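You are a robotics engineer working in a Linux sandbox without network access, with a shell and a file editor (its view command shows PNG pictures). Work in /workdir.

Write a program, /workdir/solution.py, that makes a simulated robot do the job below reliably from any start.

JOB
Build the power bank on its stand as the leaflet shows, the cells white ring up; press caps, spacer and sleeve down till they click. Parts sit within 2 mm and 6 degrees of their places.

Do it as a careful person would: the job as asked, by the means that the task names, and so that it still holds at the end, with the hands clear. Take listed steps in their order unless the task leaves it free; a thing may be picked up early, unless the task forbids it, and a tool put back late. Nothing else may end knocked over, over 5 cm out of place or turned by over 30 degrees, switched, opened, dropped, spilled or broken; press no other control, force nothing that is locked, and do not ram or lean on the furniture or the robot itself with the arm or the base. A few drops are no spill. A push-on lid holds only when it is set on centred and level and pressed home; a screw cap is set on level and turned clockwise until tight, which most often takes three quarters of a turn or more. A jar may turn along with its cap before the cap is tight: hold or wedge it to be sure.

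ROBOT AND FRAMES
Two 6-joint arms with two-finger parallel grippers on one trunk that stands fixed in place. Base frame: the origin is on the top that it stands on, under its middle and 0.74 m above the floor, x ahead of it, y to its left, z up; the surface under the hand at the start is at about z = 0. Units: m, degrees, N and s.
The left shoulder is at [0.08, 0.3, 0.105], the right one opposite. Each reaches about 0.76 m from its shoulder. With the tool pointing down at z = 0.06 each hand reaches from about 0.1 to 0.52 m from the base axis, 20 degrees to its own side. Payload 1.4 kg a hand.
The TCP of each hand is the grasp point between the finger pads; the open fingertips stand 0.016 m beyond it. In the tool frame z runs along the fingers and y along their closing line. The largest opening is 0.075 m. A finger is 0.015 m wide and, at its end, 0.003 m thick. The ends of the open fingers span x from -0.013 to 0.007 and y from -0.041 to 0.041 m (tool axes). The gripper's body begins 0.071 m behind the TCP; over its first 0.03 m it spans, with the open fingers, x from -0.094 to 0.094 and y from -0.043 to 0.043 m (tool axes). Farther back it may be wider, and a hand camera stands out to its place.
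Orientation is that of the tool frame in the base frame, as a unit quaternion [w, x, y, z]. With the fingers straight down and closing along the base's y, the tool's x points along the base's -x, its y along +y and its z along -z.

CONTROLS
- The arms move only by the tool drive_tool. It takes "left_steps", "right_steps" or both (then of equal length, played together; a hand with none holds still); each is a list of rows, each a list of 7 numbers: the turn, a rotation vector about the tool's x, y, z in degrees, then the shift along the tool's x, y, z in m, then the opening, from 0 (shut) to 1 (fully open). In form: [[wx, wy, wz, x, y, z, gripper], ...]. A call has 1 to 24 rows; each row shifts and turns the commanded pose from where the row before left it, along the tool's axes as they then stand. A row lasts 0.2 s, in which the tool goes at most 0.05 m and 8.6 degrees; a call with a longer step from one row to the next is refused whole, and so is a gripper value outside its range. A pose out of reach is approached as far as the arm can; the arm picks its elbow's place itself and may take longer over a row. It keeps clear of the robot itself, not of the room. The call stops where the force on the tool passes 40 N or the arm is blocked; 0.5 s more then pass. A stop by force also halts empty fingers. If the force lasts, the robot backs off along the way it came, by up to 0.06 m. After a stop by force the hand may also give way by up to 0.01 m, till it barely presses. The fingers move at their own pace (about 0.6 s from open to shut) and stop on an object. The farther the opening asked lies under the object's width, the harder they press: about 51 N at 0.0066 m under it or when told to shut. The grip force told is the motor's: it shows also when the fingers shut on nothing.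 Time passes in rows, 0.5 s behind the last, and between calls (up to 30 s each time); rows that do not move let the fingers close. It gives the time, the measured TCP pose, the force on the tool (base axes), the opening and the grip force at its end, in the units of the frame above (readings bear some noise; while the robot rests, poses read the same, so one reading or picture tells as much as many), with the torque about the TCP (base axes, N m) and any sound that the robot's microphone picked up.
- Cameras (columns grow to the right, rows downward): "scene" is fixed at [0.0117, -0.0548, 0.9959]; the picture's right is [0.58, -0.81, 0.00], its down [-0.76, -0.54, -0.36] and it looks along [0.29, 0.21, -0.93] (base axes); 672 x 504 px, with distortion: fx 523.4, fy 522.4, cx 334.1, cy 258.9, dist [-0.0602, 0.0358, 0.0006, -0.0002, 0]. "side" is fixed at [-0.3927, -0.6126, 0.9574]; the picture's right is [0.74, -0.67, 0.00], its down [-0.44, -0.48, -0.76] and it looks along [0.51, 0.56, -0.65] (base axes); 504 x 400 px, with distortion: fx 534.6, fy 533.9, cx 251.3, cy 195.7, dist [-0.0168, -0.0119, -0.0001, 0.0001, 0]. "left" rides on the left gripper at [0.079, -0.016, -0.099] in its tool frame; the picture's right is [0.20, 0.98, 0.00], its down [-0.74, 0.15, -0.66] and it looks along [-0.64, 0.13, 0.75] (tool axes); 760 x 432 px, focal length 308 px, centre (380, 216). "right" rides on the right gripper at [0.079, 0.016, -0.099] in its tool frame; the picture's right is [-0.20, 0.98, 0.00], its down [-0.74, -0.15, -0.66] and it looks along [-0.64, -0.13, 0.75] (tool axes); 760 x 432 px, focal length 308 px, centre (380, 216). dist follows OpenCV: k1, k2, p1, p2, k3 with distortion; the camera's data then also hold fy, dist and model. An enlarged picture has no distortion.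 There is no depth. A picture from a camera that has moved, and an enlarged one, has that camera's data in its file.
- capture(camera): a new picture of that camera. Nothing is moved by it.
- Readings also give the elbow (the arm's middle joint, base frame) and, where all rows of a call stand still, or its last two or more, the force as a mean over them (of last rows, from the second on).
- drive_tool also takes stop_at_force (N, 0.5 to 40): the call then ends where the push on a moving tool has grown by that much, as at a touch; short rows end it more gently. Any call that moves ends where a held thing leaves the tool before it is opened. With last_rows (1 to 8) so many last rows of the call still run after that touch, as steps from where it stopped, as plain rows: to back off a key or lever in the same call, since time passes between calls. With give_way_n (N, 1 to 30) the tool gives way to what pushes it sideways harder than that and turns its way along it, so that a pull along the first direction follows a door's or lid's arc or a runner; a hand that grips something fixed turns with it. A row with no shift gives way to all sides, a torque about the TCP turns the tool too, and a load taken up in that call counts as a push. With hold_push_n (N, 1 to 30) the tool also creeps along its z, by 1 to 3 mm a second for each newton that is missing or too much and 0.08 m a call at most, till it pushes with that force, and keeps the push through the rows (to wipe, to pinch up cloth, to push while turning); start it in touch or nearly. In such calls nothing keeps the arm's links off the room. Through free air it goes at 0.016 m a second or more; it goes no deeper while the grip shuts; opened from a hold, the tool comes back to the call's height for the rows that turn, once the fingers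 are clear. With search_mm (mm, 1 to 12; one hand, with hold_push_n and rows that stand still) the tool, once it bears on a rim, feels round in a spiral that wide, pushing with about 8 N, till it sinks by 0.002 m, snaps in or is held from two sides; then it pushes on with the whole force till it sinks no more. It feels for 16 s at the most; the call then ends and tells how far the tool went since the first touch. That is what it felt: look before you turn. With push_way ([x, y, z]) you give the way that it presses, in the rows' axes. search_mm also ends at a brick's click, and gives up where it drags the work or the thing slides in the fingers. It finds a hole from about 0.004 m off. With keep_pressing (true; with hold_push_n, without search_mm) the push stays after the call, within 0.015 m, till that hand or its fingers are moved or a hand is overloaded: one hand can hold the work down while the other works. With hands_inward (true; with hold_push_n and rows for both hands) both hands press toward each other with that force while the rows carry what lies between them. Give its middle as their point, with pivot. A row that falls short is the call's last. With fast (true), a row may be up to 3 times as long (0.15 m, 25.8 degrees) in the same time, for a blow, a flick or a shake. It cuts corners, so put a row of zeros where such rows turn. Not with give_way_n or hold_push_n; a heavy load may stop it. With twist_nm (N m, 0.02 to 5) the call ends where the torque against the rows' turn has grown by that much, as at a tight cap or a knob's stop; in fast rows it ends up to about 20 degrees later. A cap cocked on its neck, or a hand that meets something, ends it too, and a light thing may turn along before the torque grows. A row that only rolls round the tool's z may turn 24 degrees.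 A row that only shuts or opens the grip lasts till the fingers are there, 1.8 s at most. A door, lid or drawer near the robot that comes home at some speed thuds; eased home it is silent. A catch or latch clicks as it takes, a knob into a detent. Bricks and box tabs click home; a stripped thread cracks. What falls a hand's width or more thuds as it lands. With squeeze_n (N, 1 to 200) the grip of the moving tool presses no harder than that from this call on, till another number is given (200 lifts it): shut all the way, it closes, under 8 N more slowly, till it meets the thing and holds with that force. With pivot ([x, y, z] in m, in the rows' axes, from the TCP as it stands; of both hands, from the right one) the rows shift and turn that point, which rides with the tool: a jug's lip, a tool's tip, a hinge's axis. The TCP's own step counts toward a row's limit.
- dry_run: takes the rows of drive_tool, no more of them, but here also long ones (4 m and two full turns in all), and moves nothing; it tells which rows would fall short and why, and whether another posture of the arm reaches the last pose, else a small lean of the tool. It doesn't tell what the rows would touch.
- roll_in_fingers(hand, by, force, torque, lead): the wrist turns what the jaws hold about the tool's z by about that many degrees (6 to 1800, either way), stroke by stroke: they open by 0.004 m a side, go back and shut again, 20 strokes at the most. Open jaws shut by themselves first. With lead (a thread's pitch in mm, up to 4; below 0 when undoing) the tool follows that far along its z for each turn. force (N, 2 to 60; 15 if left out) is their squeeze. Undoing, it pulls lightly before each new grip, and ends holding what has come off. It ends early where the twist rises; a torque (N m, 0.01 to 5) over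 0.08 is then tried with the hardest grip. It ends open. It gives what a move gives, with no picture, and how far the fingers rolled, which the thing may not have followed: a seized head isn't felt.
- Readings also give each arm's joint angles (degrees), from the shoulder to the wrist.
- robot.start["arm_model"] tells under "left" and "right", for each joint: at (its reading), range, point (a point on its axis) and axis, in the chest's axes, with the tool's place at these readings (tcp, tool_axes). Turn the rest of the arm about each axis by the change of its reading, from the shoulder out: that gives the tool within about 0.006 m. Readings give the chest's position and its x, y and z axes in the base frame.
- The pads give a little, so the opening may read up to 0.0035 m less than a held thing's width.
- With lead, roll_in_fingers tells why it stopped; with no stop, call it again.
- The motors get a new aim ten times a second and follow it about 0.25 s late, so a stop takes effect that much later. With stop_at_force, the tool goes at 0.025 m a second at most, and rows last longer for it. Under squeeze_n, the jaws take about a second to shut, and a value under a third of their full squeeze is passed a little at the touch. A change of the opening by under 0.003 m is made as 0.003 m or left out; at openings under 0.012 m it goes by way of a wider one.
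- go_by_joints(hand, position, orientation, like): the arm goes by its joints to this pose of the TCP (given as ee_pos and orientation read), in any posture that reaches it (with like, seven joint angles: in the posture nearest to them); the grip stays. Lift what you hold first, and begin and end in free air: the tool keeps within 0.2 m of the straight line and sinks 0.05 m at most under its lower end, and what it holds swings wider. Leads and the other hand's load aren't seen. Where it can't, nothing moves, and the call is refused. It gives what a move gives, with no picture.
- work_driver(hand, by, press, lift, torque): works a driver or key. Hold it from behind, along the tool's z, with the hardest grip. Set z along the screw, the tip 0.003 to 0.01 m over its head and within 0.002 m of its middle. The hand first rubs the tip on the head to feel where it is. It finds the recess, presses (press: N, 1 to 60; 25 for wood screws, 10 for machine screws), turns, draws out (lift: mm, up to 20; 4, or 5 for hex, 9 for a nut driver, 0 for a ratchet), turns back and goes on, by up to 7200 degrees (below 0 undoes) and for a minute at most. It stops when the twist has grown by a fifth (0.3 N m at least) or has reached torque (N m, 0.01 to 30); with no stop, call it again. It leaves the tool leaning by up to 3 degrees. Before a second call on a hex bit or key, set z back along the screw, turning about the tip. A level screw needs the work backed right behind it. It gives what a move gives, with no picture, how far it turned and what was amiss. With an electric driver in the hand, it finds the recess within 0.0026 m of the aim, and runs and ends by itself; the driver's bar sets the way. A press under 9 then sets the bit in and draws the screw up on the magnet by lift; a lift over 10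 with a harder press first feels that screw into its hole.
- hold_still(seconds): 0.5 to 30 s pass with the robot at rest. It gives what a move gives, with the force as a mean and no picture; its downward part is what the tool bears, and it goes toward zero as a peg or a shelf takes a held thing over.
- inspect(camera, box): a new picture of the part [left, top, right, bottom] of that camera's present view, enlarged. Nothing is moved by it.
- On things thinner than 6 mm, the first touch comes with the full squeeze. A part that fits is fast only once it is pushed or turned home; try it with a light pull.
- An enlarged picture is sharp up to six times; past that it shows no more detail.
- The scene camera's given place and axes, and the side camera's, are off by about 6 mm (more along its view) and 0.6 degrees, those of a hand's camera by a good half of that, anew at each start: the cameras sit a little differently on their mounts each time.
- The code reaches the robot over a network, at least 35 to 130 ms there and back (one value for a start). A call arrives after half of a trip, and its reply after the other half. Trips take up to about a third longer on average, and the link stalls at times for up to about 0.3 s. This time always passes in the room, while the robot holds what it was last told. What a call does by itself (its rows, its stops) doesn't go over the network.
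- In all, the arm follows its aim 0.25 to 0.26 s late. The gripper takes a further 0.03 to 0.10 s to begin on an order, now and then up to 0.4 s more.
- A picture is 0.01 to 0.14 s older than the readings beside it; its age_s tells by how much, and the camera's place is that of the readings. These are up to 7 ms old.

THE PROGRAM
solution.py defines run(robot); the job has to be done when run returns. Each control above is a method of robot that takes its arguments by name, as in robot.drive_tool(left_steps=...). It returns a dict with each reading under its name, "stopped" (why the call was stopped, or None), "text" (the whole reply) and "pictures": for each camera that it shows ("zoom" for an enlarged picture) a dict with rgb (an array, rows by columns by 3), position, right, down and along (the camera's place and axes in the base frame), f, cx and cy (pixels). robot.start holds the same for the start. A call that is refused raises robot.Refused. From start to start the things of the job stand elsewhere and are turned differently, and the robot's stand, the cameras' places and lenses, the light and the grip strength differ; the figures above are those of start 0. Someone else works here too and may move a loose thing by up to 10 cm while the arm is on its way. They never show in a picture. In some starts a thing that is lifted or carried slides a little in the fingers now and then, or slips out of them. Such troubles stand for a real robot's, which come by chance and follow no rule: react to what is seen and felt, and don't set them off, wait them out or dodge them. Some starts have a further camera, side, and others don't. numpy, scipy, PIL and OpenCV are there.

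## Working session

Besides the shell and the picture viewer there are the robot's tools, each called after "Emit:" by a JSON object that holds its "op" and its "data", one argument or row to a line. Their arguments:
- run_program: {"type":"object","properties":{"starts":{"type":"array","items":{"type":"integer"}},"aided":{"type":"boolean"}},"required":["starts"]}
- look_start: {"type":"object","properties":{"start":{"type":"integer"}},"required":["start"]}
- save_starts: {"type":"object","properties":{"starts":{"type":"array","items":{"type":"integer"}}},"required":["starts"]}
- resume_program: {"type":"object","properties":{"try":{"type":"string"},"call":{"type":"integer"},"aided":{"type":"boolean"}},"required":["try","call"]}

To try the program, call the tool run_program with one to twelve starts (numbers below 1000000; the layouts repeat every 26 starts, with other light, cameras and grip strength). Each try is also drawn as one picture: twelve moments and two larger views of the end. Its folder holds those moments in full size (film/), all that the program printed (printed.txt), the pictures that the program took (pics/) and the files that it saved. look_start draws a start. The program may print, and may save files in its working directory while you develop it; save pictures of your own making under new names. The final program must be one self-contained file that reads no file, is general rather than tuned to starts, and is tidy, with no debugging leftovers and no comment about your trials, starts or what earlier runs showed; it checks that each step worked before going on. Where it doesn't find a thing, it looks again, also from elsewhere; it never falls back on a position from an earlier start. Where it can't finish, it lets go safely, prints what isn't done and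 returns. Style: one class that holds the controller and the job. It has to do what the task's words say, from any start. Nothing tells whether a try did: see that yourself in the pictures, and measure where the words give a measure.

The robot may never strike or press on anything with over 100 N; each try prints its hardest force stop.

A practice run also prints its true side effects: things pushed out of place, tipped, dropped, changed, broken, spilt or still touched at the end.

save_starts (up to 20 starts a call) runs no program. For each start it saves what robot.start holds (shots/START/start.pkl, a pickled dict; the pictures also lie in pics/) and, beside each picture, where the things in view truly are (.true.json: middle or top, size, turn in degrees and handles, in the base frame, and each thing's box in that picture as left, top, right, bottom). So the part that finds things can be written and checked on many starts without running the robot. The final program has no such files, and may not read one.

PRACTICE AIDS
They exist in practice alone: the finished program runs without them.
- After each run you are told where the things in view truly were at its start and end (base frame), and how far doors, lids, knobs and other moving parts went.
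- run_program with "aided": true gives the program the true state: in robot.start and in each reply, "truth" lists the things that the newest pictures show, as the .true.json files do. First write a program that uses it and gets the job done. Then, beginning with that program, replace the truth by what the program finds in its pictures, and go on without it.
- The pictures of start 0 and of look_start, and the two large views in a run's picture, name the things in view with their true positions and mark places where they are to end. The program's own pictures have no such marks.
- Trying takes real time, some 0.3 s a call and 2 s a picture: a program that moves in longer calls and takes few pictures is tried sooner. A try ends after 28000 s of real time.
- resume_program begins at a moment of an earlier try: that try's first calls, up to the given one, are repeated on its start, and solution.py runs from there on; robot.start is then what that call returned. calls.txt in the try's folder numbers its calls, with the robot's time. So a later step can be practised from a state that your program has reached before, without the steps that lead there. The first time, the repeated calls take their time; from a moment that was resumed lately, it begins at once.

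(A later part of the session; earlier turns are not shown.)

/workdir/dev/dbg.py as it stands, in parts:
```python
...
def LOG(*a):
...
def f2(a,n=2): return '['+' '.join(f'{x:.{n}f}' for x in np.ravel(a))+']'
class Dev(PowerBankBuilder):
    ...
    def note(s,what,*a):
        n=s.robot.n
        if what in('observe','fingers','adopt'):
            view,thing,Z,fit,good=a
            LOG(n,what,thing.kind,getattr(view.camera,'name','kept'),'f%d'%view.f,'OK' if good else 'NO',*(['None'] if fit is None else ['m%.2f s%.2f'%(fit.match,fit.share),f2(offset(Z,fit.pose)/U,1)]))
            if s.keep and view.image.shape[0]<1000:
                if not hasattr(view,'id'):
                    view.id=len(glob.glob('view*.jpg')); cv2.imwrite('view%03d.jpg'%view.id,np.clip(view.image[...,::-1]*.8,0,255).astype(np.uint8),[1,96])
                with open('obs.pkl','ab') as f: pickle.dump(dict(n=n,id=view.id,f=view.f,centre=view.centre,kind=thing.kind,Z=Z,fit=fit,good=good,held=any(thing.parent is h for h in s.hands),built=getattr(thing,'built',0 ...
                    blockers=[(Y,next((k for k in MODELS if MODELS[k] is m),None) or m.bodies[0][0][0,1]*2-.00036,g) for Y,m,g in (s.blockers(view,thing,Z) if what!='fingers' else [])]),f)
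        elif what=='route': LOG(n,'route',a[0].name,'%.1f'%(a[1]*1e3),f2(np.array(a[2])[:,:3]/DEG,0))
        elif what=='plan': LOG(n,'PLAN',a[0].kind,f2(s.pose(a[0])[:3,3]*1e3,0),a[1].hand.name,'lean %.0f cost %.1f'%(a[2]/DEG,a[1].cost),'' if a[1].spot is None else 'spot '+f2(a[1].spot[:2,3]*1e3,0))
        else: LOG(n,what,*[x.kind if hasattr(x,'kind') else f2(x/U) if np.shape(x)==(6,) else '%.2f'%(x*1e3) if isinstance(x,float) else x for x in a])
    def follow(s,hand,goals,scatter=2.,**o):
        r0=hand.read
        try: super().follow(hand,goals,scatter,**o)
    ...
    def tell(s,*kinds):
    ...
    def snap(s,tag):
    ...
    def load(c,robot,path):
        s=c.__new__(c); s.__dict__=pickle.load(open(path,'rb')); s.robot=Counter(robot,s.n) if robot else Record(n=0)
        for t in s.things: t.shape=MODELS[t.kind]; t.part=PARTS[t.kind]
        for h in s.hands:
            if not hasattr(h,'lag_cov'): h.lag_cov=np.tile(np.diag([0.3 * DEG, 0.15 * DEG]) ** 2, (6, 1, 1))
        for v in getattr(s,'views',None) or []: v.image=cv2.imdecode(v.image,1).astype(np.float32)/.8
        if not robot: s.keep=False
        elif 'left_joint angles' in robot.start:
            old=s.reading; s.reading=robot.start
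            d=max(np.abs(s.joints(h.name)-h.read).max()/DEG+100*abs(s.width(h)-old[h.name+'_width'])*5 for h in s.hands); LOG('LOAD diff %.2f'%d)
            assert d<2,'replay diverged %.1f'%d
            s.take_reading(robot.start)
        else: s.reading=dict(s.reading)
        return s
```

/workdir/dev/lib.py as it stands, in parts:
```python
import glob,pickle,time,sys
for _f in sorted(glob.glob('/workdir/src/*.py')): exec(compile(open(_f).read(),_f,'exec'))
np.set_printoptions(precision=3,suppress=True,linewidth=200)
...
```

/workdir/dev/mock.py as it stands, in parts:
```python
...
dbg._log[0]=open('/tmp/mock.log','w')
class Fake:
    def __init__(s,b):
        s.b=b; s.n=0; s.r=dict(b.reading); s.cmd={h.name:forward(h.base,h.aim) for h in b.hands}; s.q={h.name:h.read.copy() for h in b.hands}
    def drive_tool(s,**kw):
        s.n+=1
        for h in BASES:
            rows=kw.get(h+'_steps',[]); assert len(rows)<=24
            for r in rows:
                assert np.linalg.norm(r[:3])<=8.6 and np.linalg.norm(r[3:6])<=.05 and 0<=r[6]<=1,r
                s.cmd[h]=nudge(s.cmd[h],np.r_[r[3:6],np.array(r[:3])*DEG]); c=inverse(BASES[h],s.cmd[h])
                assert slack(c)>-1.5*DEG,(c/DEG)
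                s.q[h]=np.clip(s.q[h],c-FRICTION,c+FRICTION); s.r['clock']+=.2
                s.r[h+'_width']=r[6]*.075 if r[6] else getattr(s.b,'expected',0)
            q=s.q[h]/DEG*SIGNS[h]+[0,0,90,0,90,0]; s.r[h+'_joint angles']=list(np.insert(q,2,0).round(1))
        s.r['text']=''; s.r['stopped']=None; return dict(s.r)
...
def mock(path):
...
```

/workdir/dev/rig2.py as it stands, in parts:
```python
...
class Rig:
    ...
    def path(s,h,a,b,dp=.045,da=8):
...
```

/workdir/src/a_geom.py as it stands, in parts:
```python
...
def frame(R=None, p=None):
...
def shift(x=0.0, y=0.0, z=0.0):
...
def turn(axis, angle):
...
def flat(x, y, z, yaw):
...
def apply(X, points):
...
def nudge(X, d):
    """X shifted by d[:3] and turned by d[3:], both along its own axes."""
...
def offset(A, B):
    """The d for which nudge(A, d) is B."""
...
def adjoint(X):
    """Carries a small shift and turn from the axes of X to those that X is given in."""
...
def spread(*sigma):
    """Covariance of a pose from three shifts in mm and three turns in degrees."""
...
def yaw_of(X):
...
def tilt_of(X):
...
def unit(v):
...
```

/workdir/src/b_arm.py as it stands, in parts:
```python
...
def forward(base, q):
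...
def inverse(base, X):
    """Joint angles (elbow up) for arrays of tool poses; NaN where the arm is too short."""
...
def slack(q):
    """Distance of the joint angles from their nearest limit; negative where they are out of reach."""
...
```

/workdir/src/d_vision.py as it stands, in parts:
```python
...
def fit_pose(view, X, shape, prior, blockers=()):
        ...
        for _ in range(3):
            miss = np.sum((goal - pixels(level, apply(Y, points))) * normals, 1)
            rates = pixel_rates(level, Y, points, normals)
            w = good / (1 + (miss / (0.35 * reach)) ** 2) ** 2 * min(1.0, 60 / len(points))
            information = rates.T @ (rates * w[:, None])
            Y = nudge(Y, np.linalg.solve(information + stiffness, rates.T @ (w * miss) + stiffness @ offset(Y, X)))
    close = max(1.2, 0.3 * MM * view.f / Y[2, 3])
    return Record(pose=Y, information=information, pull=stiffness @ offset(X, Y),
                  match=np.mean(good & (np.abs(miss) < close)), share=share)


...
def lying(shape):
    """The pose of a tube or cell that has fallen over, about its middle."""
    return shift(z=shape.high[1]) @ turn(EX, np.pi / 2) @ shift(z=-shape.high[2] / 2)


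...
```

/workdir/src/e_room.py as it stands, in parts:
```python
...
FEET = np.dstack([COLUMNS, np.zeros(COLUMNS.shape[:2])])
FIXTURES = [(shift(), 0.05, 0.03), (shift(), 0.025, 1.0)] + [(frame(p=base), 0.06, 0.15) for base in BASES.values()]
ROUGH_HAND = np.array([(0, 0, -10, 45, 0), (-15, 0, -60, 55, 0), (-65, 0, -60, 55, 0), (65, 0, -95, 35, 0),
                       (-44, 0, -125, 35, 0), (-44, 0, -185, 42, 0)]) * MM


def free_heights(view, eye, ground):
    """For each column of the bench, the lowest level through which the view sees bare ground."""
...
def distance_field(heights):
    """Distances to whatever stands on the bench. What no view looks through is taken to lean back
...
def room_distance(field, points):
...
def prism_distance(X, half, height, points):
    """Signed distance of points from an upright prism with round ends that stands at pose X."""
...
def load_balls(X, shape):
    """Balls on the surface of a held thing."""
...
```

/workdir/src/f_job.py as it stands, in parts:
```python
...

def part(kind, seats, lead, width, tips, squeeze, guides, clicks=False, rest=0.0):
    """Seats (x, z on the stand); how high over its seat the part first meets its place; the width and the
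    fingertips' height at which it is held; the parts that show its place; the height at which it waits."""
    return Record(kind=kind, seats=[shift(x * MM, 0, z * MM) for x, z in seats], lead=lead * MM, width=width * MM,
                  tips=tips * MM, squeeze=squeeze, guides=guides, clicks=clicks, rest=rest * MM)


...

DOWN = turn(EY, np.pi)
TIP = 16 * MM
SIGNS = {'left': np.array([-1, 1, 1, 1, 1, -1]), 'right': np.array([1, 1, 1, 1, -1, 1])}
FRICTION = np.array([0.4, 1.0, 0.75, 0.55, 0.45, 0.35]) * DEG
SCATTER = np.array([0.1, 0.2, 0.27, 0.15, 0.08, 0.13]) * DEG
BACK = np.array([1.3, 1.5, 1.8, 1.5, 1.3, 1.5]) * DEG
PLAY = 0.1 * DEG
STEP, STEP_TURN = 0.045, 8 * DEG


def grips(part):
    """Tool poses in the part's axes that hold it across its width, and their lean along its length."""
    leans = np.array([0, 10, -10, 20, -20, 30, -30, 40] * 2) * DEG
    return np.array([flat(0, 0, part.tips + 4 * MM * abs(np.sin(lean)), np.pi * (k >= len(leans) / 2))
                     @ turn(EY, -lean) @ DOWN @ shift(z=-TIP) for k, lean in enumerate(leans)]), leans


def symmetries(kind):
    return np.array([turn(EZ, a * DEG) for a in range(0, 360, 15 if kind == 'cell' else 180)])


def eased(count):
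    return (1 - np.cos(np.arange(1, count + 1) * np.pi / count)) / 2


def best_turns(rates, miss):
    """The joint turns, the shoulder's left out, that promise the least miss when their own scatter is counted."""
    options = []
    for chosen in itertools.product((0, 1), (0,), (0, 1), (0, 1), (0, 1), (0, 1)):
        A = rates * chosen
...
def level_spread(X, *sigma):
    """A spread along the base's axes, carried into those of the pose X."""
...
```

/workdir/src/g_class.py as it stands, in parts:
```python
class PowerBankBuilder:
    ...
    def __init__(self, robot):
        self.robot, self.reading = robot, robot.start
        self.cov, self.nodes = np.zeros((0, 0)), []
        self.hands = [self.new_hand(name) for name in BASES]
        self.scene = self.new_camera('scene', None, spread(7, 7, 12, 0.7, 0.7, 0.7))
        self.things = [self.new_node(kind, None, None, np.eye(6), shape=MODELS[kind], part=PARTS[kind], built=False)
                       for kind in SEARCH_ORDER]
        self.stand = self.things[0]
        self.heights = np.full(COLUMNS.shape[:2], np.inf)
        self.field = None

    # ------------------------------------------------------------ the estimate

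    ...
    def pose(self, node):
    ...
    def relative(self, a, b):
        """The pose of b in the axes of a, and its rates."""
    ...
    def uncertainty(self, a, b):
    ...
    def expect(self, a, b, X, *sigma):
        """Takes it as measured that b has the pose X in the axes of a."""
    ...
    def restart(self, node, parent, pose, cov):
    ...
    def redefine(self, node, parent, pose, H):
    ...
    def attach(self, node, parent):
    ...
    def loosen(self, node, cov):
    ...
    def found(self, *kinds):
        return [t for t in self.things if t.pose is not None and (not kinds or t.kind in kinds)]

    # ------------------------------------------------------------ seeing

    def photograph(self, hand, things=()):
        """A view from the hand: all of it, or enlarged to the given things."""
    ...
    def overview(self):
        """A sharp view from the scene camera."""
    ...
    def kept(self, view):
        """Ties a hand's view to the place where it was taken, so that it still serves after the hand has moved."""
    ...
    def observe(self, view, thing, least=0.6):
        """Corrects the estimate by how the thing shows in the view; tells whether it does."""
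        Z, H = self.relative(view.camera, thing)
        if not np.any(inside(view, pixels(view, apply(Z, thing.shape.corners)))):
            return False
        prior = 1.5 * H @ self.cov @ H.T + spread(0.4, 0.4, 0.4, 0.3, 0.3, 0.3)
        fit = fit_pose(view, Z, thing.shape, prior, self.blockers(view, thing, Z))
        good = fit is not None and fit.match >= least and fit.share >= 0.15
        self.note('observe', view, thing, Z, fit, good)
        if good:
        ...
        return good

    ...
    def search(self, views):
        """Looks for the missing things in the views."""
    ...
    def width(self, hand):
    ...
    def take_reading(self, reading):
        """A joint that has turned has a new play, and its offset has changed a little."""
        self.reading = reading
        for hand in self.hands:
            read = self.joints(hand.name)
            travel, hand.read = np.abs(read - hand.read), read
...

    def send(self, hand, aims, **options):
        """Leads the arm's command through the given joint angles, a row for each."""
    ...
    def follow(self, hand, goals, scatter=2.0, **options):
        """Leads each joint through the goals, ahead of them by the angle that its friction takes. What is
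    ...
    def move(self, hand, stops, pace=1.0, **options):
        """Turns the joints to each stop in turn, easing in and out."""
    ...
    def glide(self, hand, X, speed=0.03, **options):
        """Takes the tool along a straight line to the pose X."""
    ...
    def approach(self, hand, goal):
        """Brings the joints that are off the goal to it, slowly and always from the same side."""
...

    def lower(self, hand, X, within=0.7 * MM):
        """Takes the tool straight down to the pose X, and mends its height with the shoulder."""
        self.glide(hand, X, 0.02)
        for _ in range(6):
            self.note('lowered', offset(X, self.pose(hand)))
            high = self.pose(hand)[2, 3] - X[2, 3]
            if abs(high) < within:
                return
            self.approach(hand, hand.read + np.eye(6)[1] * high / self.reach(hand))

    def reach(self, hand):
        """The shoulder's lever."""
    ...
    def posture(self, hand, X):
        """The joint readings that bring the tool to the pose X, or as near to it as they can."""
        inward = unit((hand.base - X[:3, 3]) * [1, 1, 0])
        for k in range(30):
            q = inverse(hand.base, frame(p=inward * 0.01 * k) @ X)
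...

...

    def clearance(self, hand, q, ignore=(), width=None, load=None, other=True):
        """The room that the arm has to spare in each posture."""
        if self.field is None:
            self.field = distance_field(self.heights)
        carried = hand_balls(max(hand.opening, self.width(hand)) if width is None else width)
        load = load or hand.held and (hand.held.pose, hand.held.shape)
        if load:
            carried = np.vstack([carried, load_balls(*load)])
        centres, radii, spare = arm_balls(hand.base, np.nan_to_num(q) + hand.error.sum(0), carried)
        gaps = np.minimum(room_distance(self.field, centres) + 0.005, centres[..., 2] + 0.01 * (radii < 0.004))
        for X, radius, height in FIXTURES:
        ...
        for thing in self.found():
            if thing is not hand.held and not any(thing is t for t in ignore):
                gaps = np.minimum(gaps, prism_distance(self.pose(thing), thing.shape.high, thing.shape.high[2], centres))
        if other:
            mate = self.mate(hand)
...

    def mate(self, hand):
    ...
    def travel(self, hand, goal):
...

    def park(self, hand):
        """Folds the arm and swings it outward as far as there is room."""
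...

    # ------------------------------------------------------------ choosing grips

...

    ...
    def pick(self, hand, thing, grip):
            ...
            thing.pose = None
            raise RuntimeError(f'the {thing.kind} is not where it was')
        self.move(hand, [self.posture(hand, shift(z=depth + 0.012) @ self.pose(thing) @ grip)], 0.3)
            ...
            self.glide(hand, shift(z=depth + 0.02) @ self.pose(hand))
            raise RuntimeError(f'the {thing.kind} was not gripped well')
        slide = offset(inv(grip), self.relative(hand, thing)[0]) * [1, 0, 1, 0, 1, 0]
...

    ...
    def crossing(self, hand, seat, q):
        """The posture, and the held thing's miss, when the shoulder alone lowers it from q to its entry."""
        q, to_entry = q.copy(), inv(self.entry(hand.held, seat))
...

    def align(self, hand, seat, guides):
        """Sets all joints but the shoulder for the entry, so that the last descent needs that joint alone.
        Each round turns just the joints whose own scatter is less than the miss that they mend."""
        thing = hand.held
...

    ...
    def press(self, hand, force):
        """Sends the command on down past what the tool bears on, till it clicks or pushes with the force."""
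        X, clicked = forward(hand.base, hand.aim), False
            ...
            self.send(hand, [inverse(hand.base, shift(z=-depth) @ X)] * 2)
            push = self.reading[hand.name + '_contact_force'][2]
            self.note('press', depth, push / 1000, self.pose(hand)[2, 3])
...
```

```bash
cd /workdir && cp -r src /tmp/src_bak0 && python3 - <<'E'
s=open('src/g_class.py').read()
i=s.index('    # ------------------------------------------------------------ choosing grips')
s=s[:i]
s=s.replace('''            if thing is not hand.held and not any(thing is t for t in ignore):
                gaps = np.minimum(gaps, prism_distance(self.pose(thing), thing.shape.high, thing.shape.high[2], centres))
''','''            if thing is not hand.held:
                exempt = (radii < 0.015) * any(thing is t for t in near)
                gaps = np.minimum(gaps, prism_distance(self.pose(thing), thing.shape.high, thing.shape.high[2], centres) + exempt)
''').replace('''    def clearance(self, hand, q, ignore=(), width=None, load=None, other=True):
        """The room that the arm has to spare in each posture."""''','''    def clearance(self, hand, q, near=(), width=None, other=True):
        """The room that the arm has to spare in each posture. The fingers and their load may touch the near things."""''').replace('''        load = load or hand.held and (hand.held.pose, hand.held.shape)
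        if load:
            carried = np.vstack([carried, load_balls(*load)])
''','''        if hand.held:
            carried = np.vstack([carried, load_balls(hand.held.pose, hand.held.shape)])
''').replace('''        self.reading = reading
        for hand in self.hands:''','''        self.reading = reading
        self.clicks += reading['text'].count('snap')
        for hand in self.hands:''').replace("built=False)","seat=None)").replace('''        self.field = None

    # ------------------------------------------------------------ the estimate''','''        self.field, self.clicks = None, 0

    # ------------------------------------------------------------ the estimate''').replace('''        return [t for t in self.things if t.pose is not None and (not kinds or t.kind in kinds)]
''','''        return [t for t in self.things if t.pose is not None and (not kinds or t.kind in kinds)]

    def built(self, *kinds):
        return [t for t in self.found(*kinds) if t.seat is not None]
''').replace('''        self.stand = self.things[0]
''','''        self.stand = self.things[0]
        self.stand.seat = np.eye(4)
''').replace('''        good = fit is not None and fit.match >= least and fit.share >= 0.15''','''        good = fit is not None and fit.match >= least and (fit.share >= 0.15 or fit.count >= 25 and fit.match > 0.8)''').replace('''    def lower(self, hand, X, within=0.7 * MM):
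        """Takes the tool straight down to the pose X, and mends its height with the shoulder."""
        self.glide(hand, X, 0.02)
        for _ in range(6):
            self.note('lowered', offset(X, self.pose(hand)))
            high = self.pose(hand)[2, 3] - X[2, 3]
            if abs(high) < within:
                return
            self.approach(hand, hand.read + np.eye(6)[1] * high / self.reach(hand))
''','''    def lower(self, hand, X, within):
        """Takes the tool straight down to the pose X, and mends its height with the shoulder."""
        self.glide(hand, X, 0.02)
        for _ in range(7):
            miss = offset(X, self.pose(hand))
            self.note('lowered', miss)
            high = self.pose(hand)[2, 3] - X[2, 3]
            if abs(miss[0]) > 3.5 * MM or abs(miss[1]) > 2.5 * MM:
                self.glide(hand, shift(z=0.008) @ X)
                self.glide(hand, X, 0.01)
            elif abs(high) > within:
                self.approach(hand, hand.read + np.eye(6)[1] * high / self.reach(hand))
            else:
                return
''')
open('src/g_class.py','w').write(s)
s=open('src/d_vision.py').read()
s=s.replace("share=share)","share=share, count=len(points))")
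open('src/d_vision.py','w').write(s)
s=open('src/f_job.py').read()
a=s.index('def part('); b=s.index('SEARCH_ORDER')
s=s[:a]+'''DOWN = turn(EY, np.pi)
FLIPS = np.array([np.eye(4), turn(EZ, np.pi)])
TIP = 16 * MM


def part(kind, seats, lead, width, tips, squeeze, guides, press=None, rest=0.0, bite=0.0, leans=range(-30, 41, 10)):
    """A part's data, lengths in mm. Seats: x and z on the stand. Lead: how high over its seat it first meets
    its place. Width, tips: where it is held; the tool leans along its length, about a point a bite behind
    the fingertips. Guides: the parts that show its place. Press: 'held', or the height and the gap at which
    the fingertips press it home. Rest: the height at which it waits."""
    grips = [shift(z=(z + max(bite, 4 * abs(np.sin(lean * DEG)))) * MM) @ turn(EY, -lean * DEG) @ DOWN @ shift(z=bite * MM - TIP)
             for z in tips for lean in leans]
    return Record(kind=kind, seats=[shift(x * MM, 0, z * MM) for x, z in seats], lead=lead * MM, width=width * MM,
                  grips=np.array(grips), squeeze=squeeze, guides=guides, press=press, rest=rest * MM,
                  thin=MODELS[kind].high[2] < 0.02)


PARTS = {p.kind: p for p in (
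    part('stand', [], 0, 80, [], 0, ()),
    part('foot cap', [(0, 14)], 4, 29.4, [2.2], 20, ('stand',), (5, 0), rest=13),
    part('plate', [(0, 19)], 5, 21.4, [-1], 15, ('stand',), rest=13),
    part('spacer', [(0, 21)], 6, 22, [10], 30, ('stand',), 'held'),
    part('cell', [(x, 22) for x in ROW], 21, 18.4, [50], 25, ('spacer', 'stand', 'cell'), bite=6, leans=range(-100, 101, 10)),
    part('bridge', [(0, 83)], 4, 25.4, [3.5], 25, ('spacer', 'stand', 'cell'), rest=2.5),
    part('board', [(0, 93.3)], 5, 18.5, [-1], 15, ('bridge', 'stand'), rest=13),
    part('sleeve', [(0, 19.5)], 74, 29.4, [60, 46, 32], 30, ('bridge', 'stand', 'board'), 'held'),
    part('top cap', [(0, 101.5)], 4, 29.4, [3.5], 20, ('sleeve', 'stand'), (7, 14)),
    part('dust cap', [(x, 103.5) for x in PORTS], 5, 12, [5], 15, ('top cap', 'sleeve'), (9, 0)))}
'''+s[b:]
s=s.replace('''
DOWN = turn(EY, np.pi)
TIP = 16 * MM
SIGNS''','''
SIGNS''')
a=s.index('def grips('); b=s.index('def eased')
s=s[:a]+'''def symmetries(kind, X):
    """The turns about its own axis after which a thing at pose X looks the same and can be gripped."""
    return np.array([turn(EZ, a * DEG) for a in range(0, 360, 15)]) if kind == 'cell' and X[2, 2] > 0.7 else FLIPS


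def depth_of(X, shape, grip):
    """How far the fingertips reach down beside a thing at pose X."""
    return apply(X, shape.corners)[:, 2].max() - apply(X @ grip, EZ * TIP)[2] + 5 * MM * np.sin(tilt_of(X @ grip @ DOWN))


'''+s[b:]
open('src/f_job.py','w').write(s)
s=open('src/e_room.py').read()
s=s.replace('''(-44, 0, -185, 42, 0)]) * MM
''','''(-44, 0, -185, 42, 0)]) * MM
HAND_CORNERS = np.array([(x, y, z) for x, w, z in ((97, 25, -88), (-95, 45, -45), (7, 45, -55), (-80, 20, -200))
                         for y in (-w, w)]) * MM
''')
open('src/e_room.py','w').write(s)
s=open('src/d_vision.py').read()
s=s.replace('''    """The pose of a tube or cell that has fallen over, about its middle."""
    return shift(z=shape.high[1]) @ turn(EX, np.pi / 2) @ shift(z=-shape.high[2] / 2)''','''    """The pose of a thing that lies on its side, about its middle; a cell keeps its y level."""
    over = turn(EY, np.pi / 2) if shape is MODELS['cell'] else turn(EX, np.pi / 2)
    return shift(z=shape.high[1]) @ over @ shift(z=-shape.high[2] / 2)''')
open('src/d_vision.py','w').write(s)
E
cat > src/h_plan.py <<'E'
    # ------------------------------------------------------------ choosing grips

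    def strain(self, X, rise):
        """For each hand, how awkward it is to take the tool to the poses X, straight down from so much higher."""
        lowest = (X[..., 2, :3] @ HAND_CORNERS.T).min(-1) + X[..., 2, 3]
        shared = (np.arccos(np.clip(-X[..., 2, 2], -1, 1)) / (22 * DEG)) ** 2 + (np.maximum(0.012 - lowest, 0) / 0.002) ** 2
        costs = []
        for hand in self.hands:
            room = np.minimum(*(slack(inverse(hand.base, shift(z=z) @ X) - hand.error.sum(0)) for z in (0, rise)))
            near = np.maximum(0.17 - np.linalg.norm(X[..., :2, 3] - hand.base[:2], axis=-1), 0)
            costs.append(shared + (np.maximum(9 * DEG - room, 0) / (4 * DEG)) ** 2 + 50 * (room < 2.5 * DEG) + (near / 0.015) ** 2)
        return np.array(costs)

    def crowding(self, X, rise, costs, near, width):
        """The costs of the tool poses X, raised for the lack of room round the hand."""
        for hand, cost in zip(self.hands, costs):
            usable = cost < min(100, costs.min() + 40)
            if usable.any():
                q = np.stack([inverse(hand.base, shift(z=z) @ X[usable]) for z in (0, rise)]) - hand.error.sum(0)
                room = self.clearance(hand, q, near, width, other=False).min(0)
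                cost[usable] += (np.maximum(0.004 - room, 0) / 0.004) ** 2
            cost[~usable] += 100
        return costs

    def seat_costs(self, thing):
        """The free seats, both ways round, and their costs by hand and grip. A row fills toward the camera."""
        part = thing.part
        filled = np.array([t.seat[0, 3] for t in self.built(part.kind)])
        free = np.array([seat for seat in part.seats if seat[0, 3] not in filled])
        seats = (free[:, None] @ FLIPS).reshape(-1, 4, 4)
        X = self.pose(self.stand) @ seats[:, None] @ part.grips
        costs = self.crowding(X, part.lead, self.strain(X, part.lead + 0.012), self.built() + [thing], part.width)
        for k, seat in enumerate(seats):
            ahead = -seat[0, 0] * (filled - seat[0, 3]) > 0
            behind = -seat[0, 0] * (free[:, 0, 3] - seat[0, 3]) < 0
            costs[:, k] += (3 * ahead.any() + behind.sum()) * (part.kind == 'cell')
        return seats, costs

    def free_spots(self, thing):
        """Poses for the thing on the bare table, the place that each belongs to, and a cost for its lack of room."""
        points = FEET[::5, ::5].reshape(-1, 3)
        points = points[(points[:, 0] > 0.1) & (points[:, 0] < 0.44) & (np.abs(points[:, 1] - 0.12) < 0.45)]
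        rests = [turn(EZ, a * DEG) for a in range(0, 180, 30)]
        if thing.kind == 'cell':
            rests = rests[:1] + [turn(EZ, a * DEG) @ lying(thing.shape) for a in range(0, 360, 30) if thing.pose[2, 2] < 0.7]
        places = np.array([shift(*point) @ rest for point in points for rest in rests])
        outline = load_balls(np.eye(4), thing.shape)[:, :3] @ np.swapaxes(places[:, :3, :3], 1, 2) + places[:, None, :3, 3]
        outline[..., 2] = 0.005
        room = room_distance(self.room(), outline)
        for X, radius, _ in FIXTURES:
            room = np.minimum(room, prism_distance(X, (radius, radius), 1, outline) - 0.02)
        for other in self.found():
            if other is not thing:
                margin = 0.025 * (other.part.rest > 0) + 0.01 * (other.shape.high[2] > 0.05 or other is self.stand)
                room = np.minimum(room, prism_distance(self.pose(other), other.shape.high, other.shape.high[2], outline) - margin)
        room = room.min(1)
        poses = [(k, places[k] @ T) for k in np.flatnonzero(room > 0.012) for T in symmetries(thing.kind, places[k])]
        owners = np.array([k for k, _ in poses], int)
        return np.array([X for _, X in poses]), owners, (np.maximum(0.04 - room[owners], 0) / 0.012) ** 2

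    def plan(self, thing):
        """The next leg of a thing's way: hand, turn of its axes, grip, and the seat or the spot where it ends."""
        part, turns = thing.part, symmetries(thing.kind, self.pose(thing))
        X = self.pose(thing) @ turns[:, None] @ part.grips
        near = [thing] + self.built() * (thing.parent is self.stand)
        picks = self.crowding(X, 0.025, self.strain(X, 0.025), near, part.width + 0.014)
        seats, sets = self.seat_costs(thing)
        direct = onward = sets.min(1)
        if (picks.min(1) + direct).min() > 8 and part.grips[:, 2, 3].max() > TIP + 2 * MM:
            spots, relays = self.relays(thing, picks.min(1), direct)
            onward = np.minimum(direct, relays.min(1))
        total = picks.min(1) + onward
        h, k = np.unravel_index(total.argmin(), total.shape)
        leg = Record(thing=thing, hand=self.hands[h], turn=turns[picks[h, :, k].argmin()], grip=part.grips[k], cost=total.min(),
                     seat=seats[sets[h, :, k].argmin()], spot=spots[relays[h, :, k].argmin()] if onward[h, k] < direct[h, k] else None)
        return leg

    def relays(self, thing, picks, direct):
        """Spots at which the thing may change hands or grips, up to twice, and the cost from there on by hand
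        and grip. The room round the hand is only worked out for the places that would be chosen."""
        spots, owners, tight = self.free_spots(thing)
        X = spots[:, None] @ thing.part.grips
        costs, checked = self.strain(X, 0.025), set()
        for _ in range(25):
            onward = direct
            for _ in range(2):
                resting = np.full(owners.max() + 1, np.inf)
                np.minimum.at(resting, owners, (costs + onward[:, None]).min((0, 2)))
                relays = costs + (resting[owners] + tight + 6)[:, None]
                onward = np.minimum(direct, relays.min(1))
            place = owners[(relays + picks[:, None]).min((0, 2)).argmin()]
            if place in checked:
                break
            checked.add(place)
            here = owners == place
            costs[:, here] = self.crowding(X[here], 0.025, costs[:, here], [thing], thing.part.width + 0.014)
        return spots, relays

E
cat > src/i_handle.py <<'E'
    # ------------------------------------------------------------ handling

    def look(self, hand, things, zoom=True):
        view = self.photograph(hand, things if zoom else ())
        return [self.observe(view, thing) for thing in things]

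    def watch(self, hand, guides, zoom=True):
        """Looks how the held thing sits in the fingers, and where its guides are."""
        thing = hand.held
        view = self.photograph(hand, [thing] + guides[:1] if zoom else ())
        self.loosen(thing, spread(0.3, 0.02, 0.3, 0.1, 0.5, 0.01))
        if not self.observe(view, thing, 0.75):
            self.loosen(thing, spread(4, 0.2, 4, 1, 8, 0.01))
            if not self.observe(view, thing):
                raise RuntimeError(f'the {thing.kind} sits badly in the fingers')
        return [self.observe(view, guide) for guide in guides]

    def unsure(self, thing, across, up, tilt, spin):
        """Widens the estimate of a thing at rest: mm and degrees in the base's axes."""
        X = self.pose(thing)
        self.loosen(thing, level_spread(X, across, across, up, tilt, tilt, 0.01 if thing.kind == 'cell' and X[2, 2] > 0.7 else spin))

    def rise(self, hand, height):
        self.glide(hand, shift(z=height) @ self.pose(hand), 0.04)

    def pick(self, hand, thing, grip):
        part = thing.part
        depth = depth_of(self.pose(thing), thing.shape, grip)
        hand.opening = part.width + 0.016
        doubt = np.sqrt(np.trace(self.uncertainty(hand, thing)[:3, :3]))
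        self.travel(hand, self.posture(hand, shift(z=min(depth, 0.04) + 0.03 + 2 * doubt) @ self.pose(thing) @ grip))
        self.unsure(thing, 3, 0.3, 0.2, 3)
        if not self.look(hand, [thing], zoom=False)[0]:
            thing.pose = None
            raise RuntimeError(f'the {thing.kind} is not where it was')
        self.move(hand, [self.posture(hand, shift(z=depth + 0.012) @ self.pose(thing) @ grip)], 0.3)
        self.look(hand, [thing])
        self.lower(hand, self.pose(thing) @ grip, (0.7 if part.thin else 2.5) * MM)
        self.grip(hand, 0, squeeze_n=part.squeeze)
        self.note('width', thing, self.width(hand))
        if abs(self.width(hand) - part.width + 1 * MM) > 3 * MM:
            self.grip(hand, part.width + 0.016)
            self.rise(hand, depth + 0.02)
            raise RuntimeError(f'the {thing.kind} was not gripped well')
        slide = offset(inv(grip), self.relative(hand, thing)[0]) * [1, 0, 1, 0, 1, 0]
        self.restart(thing, hand, nudge(inv(grip), slide), spread(1, 0.3, 1, 1, 1.5, 0.01 if thing.kind == 'cell' else 0.5))
        hand.held = thing
        self.rise(hand, 0.025)

    def release(self, hand, parent, gap=0.007):
        """Opens the fingers and draws them up till they are clear of the thing."""
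        thing, hand.held = hand.held, None
        depth = depth_of(self.pose(thing), thing.shape, inv(thing.pose))
        self.attach(thing, parent)
        self.grip(hand, self.width(hand) + gap)
        self.rise(hand, depth + 0.02)
        return thing

    def put_down(self, hand, spot):
        thing = hand.held
        self.travel(hand, self.posture(hand, shift(z=0.025) @ spot @ inv(thing.pose)))
        self.loosen(thing, spread(1.5, 0.1, 1.5, 0.5, 3, 0.01))
        self.watch(hand, [])
        self.glide(hand, shift(z=0.008) @ spot @ inv(thing.pose))
        self.glide(hand, shift(z=-0.005) @ spot @ inv(thing.pose), 0.012, scatter=None)
        X = self.pose(thing)
        self.release(hand, None, 0.012)
        rest = flat(*X[:2, 3], 0, 0) @ shift(*-spot[:2, 3]) @ spot
        self.restart(thing, None, rest, np.zeros((6, 6)))
        self.unsure(thing, 5, 0.4, 0.3, 3)
        if not self.look(hand, [thing], zoom=False)[0]:
            thing.pose = None

    # ------------------------------------------------------------ fitting

    def guides(self, thing):
        """The built parts that show the thing's place: of the cells, the two that are nearest to it."""
        cells = sorted(self.built('cell'), key=lambda t: np.linalg.norm(self.relative(t, thing)[0][:2, 3]))
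        return [t for kind in thing.part.guides for t in (cells[:2] if kind == 'cell' else self.built(kind)) if t is not thing]

    def place_of(self, thing, seat, height=0.0):
        """The thing's pose at a height over its seat, going by where the part that takes it really sits."""
        base = self.built(thing.part.guides[0])[0]
        origin, stand = self.pose(base) @ inv(base.seat), self.pose(self.stand)
        axes = stand @ turn(EZ, yaw_of(inv(stand) @ origin)) @ seat
        return frame(axes[:3, :3], apply(origin, seat[:3, 3] + EZ * thing.part.lead)) @ shift(z=height - thing.part.lead)

    def misfit(self, thing, seat):
        """How far the thing is off its seat: sideways at its worse end, in height, and in tilt."""
        miss = offset(self.place_of(thing, seat), self.pose(thing))
        self.note('misfit', thing, miss)
        return sideways(miss, thing.shape), miss[2], np.linalg.norm(miss[3:5])

    def crossing(self, hand, entry, q):
        """The posture, and the held thing's miss, when the shoulder alone lowers it from q to its entry."""
        q = q.copy()
        for _ in range(3):
            X = forward(hand.base, np.array([q, q + [0, 1e-4, 0, 0, 0, 0]]) + hand.error.sum(0))
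            z = (inv(entry) @ X @ hand.held.pose)[:, 2, 3]
            q[1] -= z[0] * 1e-4 / (z[1] - z[0])
        return q, offset(entry, forward(hand.base, q + hand.error.sum(0)) @ hand.held.pose)

    def align(self, hand, seat):
        """Sets all joints but the shoulder for the entry, so that the last descent needs that joint alone.
        Each round turns just the joints whose own scatter is less than the miss that they mend."""
        thing = hand.held
        weights = np.array([1, 1, 0, 0.03, 0.03, max(thing.shape.high[0] - 0.01, 0.003)]) / MM
        goal = self.posture(hand, self.place_of(thing, seat, thing.part.lead) @ inv(thing.pose))
        goal[1] -= 0.008 / self.reach(hand)
        for attempt in range(12):
            self.approach(hand, goal)
            self.watch(hand, self.guides(thing))
            entry = self.place_of(thing, seat, thing.part.lead)
            posture, miss = self.crossing(hand, entry, hand.read)
            self.note('align', thing, miss, sideways(miss, thing.shape))
            if sideways(miss, thing.shape) < (0.7 + 0.05 * attempt) * MM and np.linalg.norm(miss[3:5]) < 1.3 * DEG:
                break
            rates = np.array([self.crossing(hand, entry, hand.read + 1e-3 * e)[1] - miss for e in np.eye(6)]).T / 1e-3
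            goal = hand.read + best_turns(rates * weights[:, None], miss * weights)
            gap = (self.crossing(hand, entry, goal)[0][1] - goal[1]) * self.reach(hand)
            if not 0.0055 < gap < 0.013:
                goal[1] += (gap - 0.008) / self.reach(hand)
        return posture

    def insert(self, hand, seat):
        """Brings the held thing down onto its seat; lifts it again where it lands on a rim."""
        thing, lead = hand.held, hand.held.part.lead
        self.travel(hand, self.posture(hand, self.place_of(thing, seat, lead + 0.022) @ inv(thing.pose)))
        self.loosen(thing, spread(1.5, 0.1, 1.5, 0.5, 3, 0.01))
        self.watch(hand, self.guides(thing), zoom=False)
        for _ in range(4):
            goal = self.align(hand, seat) + np.eye(6)[1] * 0.007 / self.reach(hand)
            self.follow(hand, hand.read + np.outer(eased(8), goal - hand.read), scatter=None)
            self.watch(hand, self.guides(thing))
            aside, height, _ = self.misfit(thing, seat)
            if aside < 1.6 * MM and height < max(lead - 2.5 * MM, 4 * MM) + 3.5 * MM * (thing.kind == 'plate'):
                if lead > 0.01:
                    self.glide(hand, self.place_of(thing, seat, -0.004) @ inv(thing.pose), 0.015, scatter=None)
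                return
            self.rise(hand, max(lead - height, 0) + 0.01)
        raise RuntimeError(f'the {thing.kind} does not go in')

    def press(self, hand, force):
        """Sends the command on down past what the tool bears on, till it clicks or pushes with the force."""
        X, clicks = forward(hand.base, hand.aim), self.clicks
        for depth in np.arange(1, 14) * 0.006:
            self.send(hand, [inverse(hand.base, shift(z=-depth) @ X)] * 2)
            push = self.reading[hand.name + '_contact_force'][2]
            self.note('press', depth, push / 1000, self.pose(hand)[2, 3])
            if self.clicks > clicks or push > force:
                break
        self.send(hand, [inverse(hand.base, shift(z=-d) @ X) for d in np.linspace(depth, 0, 4)[1:]])

    def tap(self, hand, thing, grip):
        """Presses a cap home with the fingertips."""
        height, gap = np.multiply(thing.part.press, MM)
        corners = apply(grip, [(6 * MM, 0, TIP), (-5 * MM, 0, TIP)])
        touch = shift(*(EZ * height - corners[corners[:, 2].argmin()]) * [abs(grip[0, 2]) > 0.1, 0, 1]) @ grip
        self.grip(hand, gap, squeeze_n=20)
        self.glide(hand, shift(z=0.012) @ self.pose(thing) @ touch)
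        self.look(hand, self.guides(thing)[:1] + [thing])
        self.lower(hand, shift(z=0.002) @ self.pose(thing) @ touch, 0.01)
        self.glide(hand, shift(z=-0.004) @ self.pose(thing) @ touch, 0.012, scatter=None)
        self.press(hand, 33)
        self.rise(hand, 0.03)
        self.grip(hand, 0.045)

    def check(self, hand, thing, seat):
        """Looks whether the thing, let go, is on its seat."""
        self.restart(thing, self.stand, inv(self.pose(self.stand)) @ self.place_of(thing, seat, 1 * MM), np.zeros((6, 6)))
        self.unsure(thing, 1.5, 2.5, 2, 1.5)
        seen = self.look(hand, self.guides(thing) + [thing])[-1]
        aside, height, tilt = self.misfit(thing, seat)
        return seen and aside < 2 * MM and height < 3 * MM and tilt < 4 * DEG

    def fit(self, hand, seat):
        thing, clicks, grip = hand.held, self.clicks, inv(hand.held.pose)
        self.insert(hand, seat)
        if thing.part.press == 'held' and self.clicks == clicks:
            self.press(hand, 33)
        self.release(hand, self.stand)
        good = self.check(hand, thing, seat)
        self.note('checked', thing, good)
        if isinstance(thing.part.press, tuple) and self.clicks == clicks:
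            self.tap(hand, thing, grip)
            good = self.check(hand, thing, seat)
        self.note('fitted', thing, good, self.clicks - clicks)
        thing.seat = seat
        self.expect(self.stand, thing, seat, 0.6, 0.6, 0.6, 1, 0.5, 0.7)

    # ------------------------------------------------------------ the job

    def fetch(self, part):
        """Gets a loose part of this kind into a hand that can fit it; gives the hand and the seat."""
        loose = [t for t in self.found(part.kind) if t.seat is None]
        for _ in range(5):
            if not loose or loose[0].pose is None:
                break
            leg = min((self.plan(t) for t in loose), key=lambda leg: leg.cost)
            self.note('plan', leg)
            thing, loose = leg.thing, [leg.thing]
            self.redefine(thing, thing.parent, thing.pose @ leg.turn, adjoint(inv(leg.turn)) @ np.eye(len(self.cov))[thing.slot])
            self.park(self.mate(leg.hand))
            self.pick(leg.hand, thing, leg.grip)
            if leg.spot is None:
                return leg.hand, leg.seat
            self.put_down(leg.hand, leg.spot)
        raise RuntimeError(f'no {part.kind} is at hand')

    def recover(self):
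        """Draws back after a trouble and looks for what is missing."""
        for hand in self.hands:
            if hand.held and self.width(hand) < hand.held.part.width - 5 * MM or 'left the tool' in self.reading['text'] and hand.held:
                hand.held.pose = hand.held = None
                self.grip(hand, 0.05)
        if len(self.found()) < len(self.things):
            for hand in self.hands:
                self.park(hand)
            self.search([self.kept(self.photograph(hand)) for hand in self.hands] + [self.overview()])

    def install(self, part):
        hand = seat = None
        for _ in range(8):
            try:
                if not (hand and hand.held):
                    hand, seat = self.fetch(part)
                return self.fit(hand, seat)
            except (RuntimeError, self.robot.Refused) as trouble:
                print(f'{part.kind}: {trouble}')
                self.note('TROUBLE', str(trouble))
                self.recover()
        raise RuntimeError(f'the {part.kind} could not be fitted')

    def build(self):
        for part in PARTS.values():
            while len(self.built(part.kind)) < len(part.seats):
                self.install(part)
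                self.note('done', part)
        for hand in self.hands:
            self.park(hand)

    def note(self, *what):
        pass
E
python3 - <<'E'
s=open('/workdir/src/g_class.py').read()
s=s.replace('''        if self.field is None:
            self.field = distance_field(self.heights)
        carried''','''        carried''').replace("room_distance(self.field, centres)","room_distance(self.room(), centres)").replace('''    def clearance(self''','''    def room(self):
        if self.field is None:
            self.field = distance_field(self.heights)
        return self.field

    def clearance(self''')
open('/workdir/src/g_class.py','w').write(s)
s=open('/workdir/src/f_job.py').read()
s=s.replace('''def eased''','''def sideways(miss, shape):
    """How far a miss puts the worse end of a part aside."""
    return np.hypot(miss[0], abs(miss[1]) + max(shape.high[0] - 0.01, 0) * abs(miss[5]))


def eased''')
open('/workdir/src/f_job.py','w').write(s)
s=open('/workdir/dev/lib.py').read()
s=s.replace("for _f in sorted(glob.glob('/workdir/src/*.py')): exec(compile(open(_f).read(),_f,'exec'))","import linecache\n_src=''.join(open(_f).read() for _f in sorted(glob.glob('/workdir/src/*.py'))); linecache.cache['ALL']=(len(_src),None,_src.splitlines(True),'ALL'); exec(compile(_src,'ALL','exec'))")
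open('/workdir/dev/lib.py','w').write(s)
s=open('/workdir/dev/dbg.py').read()
a=s.index("        elif what=='plan'"); b=s.index("        else: LOG(n,what")
s=s[:a]+'''        elif what=='plan':
            l=a[0]; LOG(n,'PLAN',l.thing.kind,f2(s.pose(l.thing)[:3,3]*1e3,0),l.hand.name,'lean %.0f z %.0f cost %.1f'%(np.arctan2(l.grip[0,2],-l.grip[2,2])/DEG,l.grip[2,3]*1e3,l.cost),'seat %.0f/%d'%(l.seat[0,3]*1e3,l.seat[0,0]) if l.spot is None else 'spot '+f2(l.spot[:3,3]*1e3,0))
        elif what=='done': s.tell(a[0].kind); s.snap('%s%d'%(a[0].kind.replace(' ',''),len(s.built(a[0].kind))))
'''+s[b:]
s=s.replace("built=getattr(thing,'built',0)","built=getattr(thing,'seat',None) is not None")
s=s.replace('''        for t in s.things: t.shape=MODELS[t.kind]; t.part=PARTS[t.kind]
''','''        for t in s.things:
            t.shape=MODELS[t.kind]; t.part=PARTS[t.kind]
            if not hasattr(t,'seat'): t.seat=np.eye(4) if t.kind=='stand' else None if not t.built else min((x@F for x in t.part.seats for F in FLIPS),key=lambda X:np.abs(X-t.pose).sum())
        s.__dict__.setdefault('clicks',0)
''')
open('/workdir/dev/dbg.py','w').write(s)
E
cat > solution.py <<'E'
import sys; sys.path.insert(0,'/workdir/dev')
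from steps import *
def run(robot):
    b=Dev.load(robot,'/workdir/runs/027_start0/state_cell4.pkl')
    t=[t for t in b.built('cell') if abs(t.pose[1,3])>.002][0]; t.seat=PARTS['cell'].seats[0]; b.restart(t,b.stand,t.seat,spread(.5,.5,.5,1,1,.01))
    b.build()
E
export OMP_NUM_THREADS=1; cd dev; cat > /tmp/t.py <<'E'
import sys; sys.path.insert(0,'/workdir/dev')
from mock import *
b=mock('/workdir/runs/027_start0/state_cell4.pkl')
for t in b.built(): print(t.kind,t.seat[0,[0,3]],t.pose[:3,3]*1e3)
t=time.time(); b.build(); print(time.time()-t)
E
python3 /tmp/t.py; grep -E "PLAN|TROUBLE|fitted" /tmp/mock.log
```

```text
stand [1. 0.] [276.475 110.281  -0.388]
plate [1. 0.] [ 0.  0. 19.]
spacer [1. 0.] [-0.323 -0.358 21.72 ]
foot cap [1. 0.] [ 0.  0. 14.]
cell [1. 0.] [ 1.3   -0.049 21.853]
cell [ 1.    -0.042] [-41.15   -0.644  22.143]
cell [1.    0.021] [22.752  0.027 21.75 ]
cell [ 1.    -0.021] [-19.987  -0.26   22.063]
cell [1.    0.042] [62.06  -2.809 43.769]
0 PLAN bridge [470 294 0] left lean 10 z 20 cost 0.4 seat 0/1
21 fitted bridge True 0
21 PLAN board [364 281 13] left lean 0 z 15 cost 0.0 seat 0/1
37 fitted board True 0
37 PLAN sleeve [455 -31 0] left lean 30 z 76 cost 3.7 seat 0/1Traceback (most recent call last):
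  File "ALL", line 1500, in install
    return self.fit(hand, seat)
           ~~~~~~~~^^^^^^^^^^^^
  File "ALL", line 1451, in fit
    self.insert(hand, seat)
    ~~~~~~~~~~~^^^^^^^^^^^^
  File "ALL", line 1401, in insert
    self.travel(hand, self.posture(hand, self.place_of(thing, seat, lead + 0.022) @ inv(thing.pose)))
    ~~~~~~~~~~~^^^^^^^^^^^^^^^^^^^^^^^^^^^^^^^^^^^^^^^^^^^^^^^^^^^^^^^^^^^^^^^^^^^^^^^^^^^^^^^^^^^^^^
  File "ALL", line 1163, in travel
    stops, room = self.route(hand, goal)
                  ~~~~~~~~~~^^^^^^^^^^^^
  File "ALL", line 1150, in route
    starts, finishes = ([(q, spare(end, q) if k else 0) for k, q in enumerate(lifted(end))] for end in ends)
    ^^^^^^^^^^^^^^^^
  File "ALL", line 1150, in <genexpr>
    starts, finishes = ([(q, spare(end, q) if k else 0) for k, q in enumerate(lifted(end))] for end in ends)
                                                                              ~~~~~~^^^^^
  File "ALL", line 1135, in lifted
    return [q] + [self.posture(hand, frame(p=EZ * up + inward * min(back, room)) @ X)
                  ~~~~~~~~~~~~^^^^^^^^^^^^^^^^^^^^^^^^^^^^^^^^^^^^^^^^^^^^^^^^^^^^^^^
  File "ALL", line 1096, in posture
    raise RuntimeError('a pose is out of reach')
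RuntimeError: a pose is out of reach

During handling of the above exception, another exception occurred:

Traceback (most recent call last):
  File "/tmp/t.py", line 5, in <module>
    t=time.time(); b.build(); print(time.time()-t)
                   ~~~~~~~^^
  File "ALL", line 1510, in build
    self.install(part)
    ~~~~~~~~~~~~^^^^^^
  File "ALL", line 1501, in install
    except (RuntimeError, self.robot.Refused) as trouble:
                          ^^^^^^^^^^^^^^^^^^
AttributeError: 'Fake' object has no attribute 'Refused'
```

```bash
cd /workdir && python3 - <<'E'
s=open('src/g_class.py').read()
s=s.replace('''        inward = unit((hand.base - X[:3, 3]) * [1, 1, 0])
        for k in range(30):''','''        inward = unit((hand.base - X[:3, 3]) * [1, 1, 0] - EZ * max(X[2, 3] - 0.2, 0))
        for k in range(40):''')
open('src/g_class.py','w').write(s)
s=open('dev/mock.py').read()
s=s.replace("class Fake:\n","class Fake:\n    Refused=KeyError\n")
open('dev/mock.py','w').write(s)
E
sed -i 's/seats\[0\]/seats[4]/' solution.py; export OMP_NUM_THREADS=1; python3 /tmp/t.py | tail -1; grep -E "PLAN|TROUBLE|fitted" /tmp/mock.log
```

```text
1.8312444686889648
0 PLAN bridge [470 294 0] left lean 10 z 20 cost 0.4 seat 0/1
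21 fitted bridge True 0
21 PLAN board [364 281 13] left lean 0 z 15 cost 0.0 seat 0/1
37 fitted board True 0
37 PLAN sleeve [455 -31 0] left lean 30 z 76 cost 3.7 seat 0/1
70 fitted sleeve True 0
70 PLAN top cap [203 -19 0] left lean 0 z 20 cost 0.1 seat 0/1
110 fitted top cap True 0
110 PLAN dust cap [255 -115 0] left lean 0 z 21 cost 0.2 seat -26/1
150 fitted dust cap True 0
150 PLAN dust cap [125 168 -0] right lean 30 z 21 cost 3.7 seat 26/1
191 fitted dust cap True 0
```

Emit:
{"op": "resume_program", "data": {
  "try": "027_start0",
  "call": 333,
  "aided": true
}}

```text
start 0: the program ran to its end; ended at 1032 s after 330 calls; force stops 0; side effects: none; picture: runs/028_start0/film.png
truly, at the start (base frame, m): steel assembly stand middle [0.276, 0.114, 0.009], turned -171.0 degrees; copper contact plate middle [0.26, 0.334, 0.015], turned -116.0 degrees; purple round cell middle [0.047, 0.105, 0.033], turned 92.0 degrees; purple round cell middle [0.416, -0.122, 0.033], turned -12.0 degrees; purple round cell middle [0.447, 0.064, 0.033], turned 91.0 degrees; purple round cell middle [0.386, 0.137, 0.033], turned 151.0 degrees; purple round cell middle [0.454, 0.113, 0.033], turned 128.0 degrees; red cell bridge middle [0.466, 0.3, 0.008], turned -89.0 degrees; green charger board middle [0.361, 0.285, 0.018], turned -116.0 degrees; black foot cap middle [0.21, 0.358, 0.018], turned -116.0 degrees; white cell spacer middle [0.112, -0.001, 0.011], turned -58.0 degrees; blue metal sleeve middle [0.455, -0.024, 0.043], turned -94.0 degrees; grey top cap middle [0.205, -0.016, 0.004], turned -119.0 degrees; orange dust cap middle [0.258, -0.11, 0.005], turned 24.0 degrees; orange dust cap middle [0.125, 0.169, 0.005], turned -95.0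 degrees; teal phone back middle [0.324, -0.39, 0.031], turned -90.0 degrees
truly, at the end (base frame, m): steel assembly stand middle [0.276, 0.114, 0.009], turned -171.0 degrees; purple round cell middle [0.235, 0.107, 0.055], turned 100.0 degrees; purple round cell middle [0.318, 0.121, 0.055], turned 85.0 degrees; purple round cell middle [0.297, 0.117, 0.055], turned 100.0 degrees; purple round cell middle [0.256, 0.11, 0.055], turned 159.0 degrees; purple round cell middle [0.276, 0.114, 0.055], turned -89.0 degrees; red cell bridge middle [0.277, 0.114, 0.087], turned 10.0 degrees; green charger board middle [0.276, 0.114, 0.095], turned -170.0 degrees; black foot cap middle [0.276, 0.114, 0.019], turned -171.0 degrees; white cell spacer middle [0.276, 0.114, 0.032], turned 9.0 degrees; blue metal sleeve middle [0.276, 0.114, 0.062], turned -170.0 degrees; grey top cap middle [0.276, 0.114, 0.105], turned 10.0 degrees; orange dust cap middle [0.251, 0.11, 0.108], turned -170.0 degrees; orange dust cap middle [0.302, 0.118, 0.11], turned -170.0 degrees; long parts board middle [0.285, 0.321, 0.007], turned -116.0 degrees; teal phone back middle [0.324, -0.39, 0.031], turned -90.0 degrees
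board: the left arm was stopped: stopped in row 6 (left hand): the held thing left the tool; the commanded pose is now the measured one
sleeve: the sleeve was not gripped well
sleeve: the sleeve was not gripped well
dust cap: the dust cap sits badly in the fingers
```

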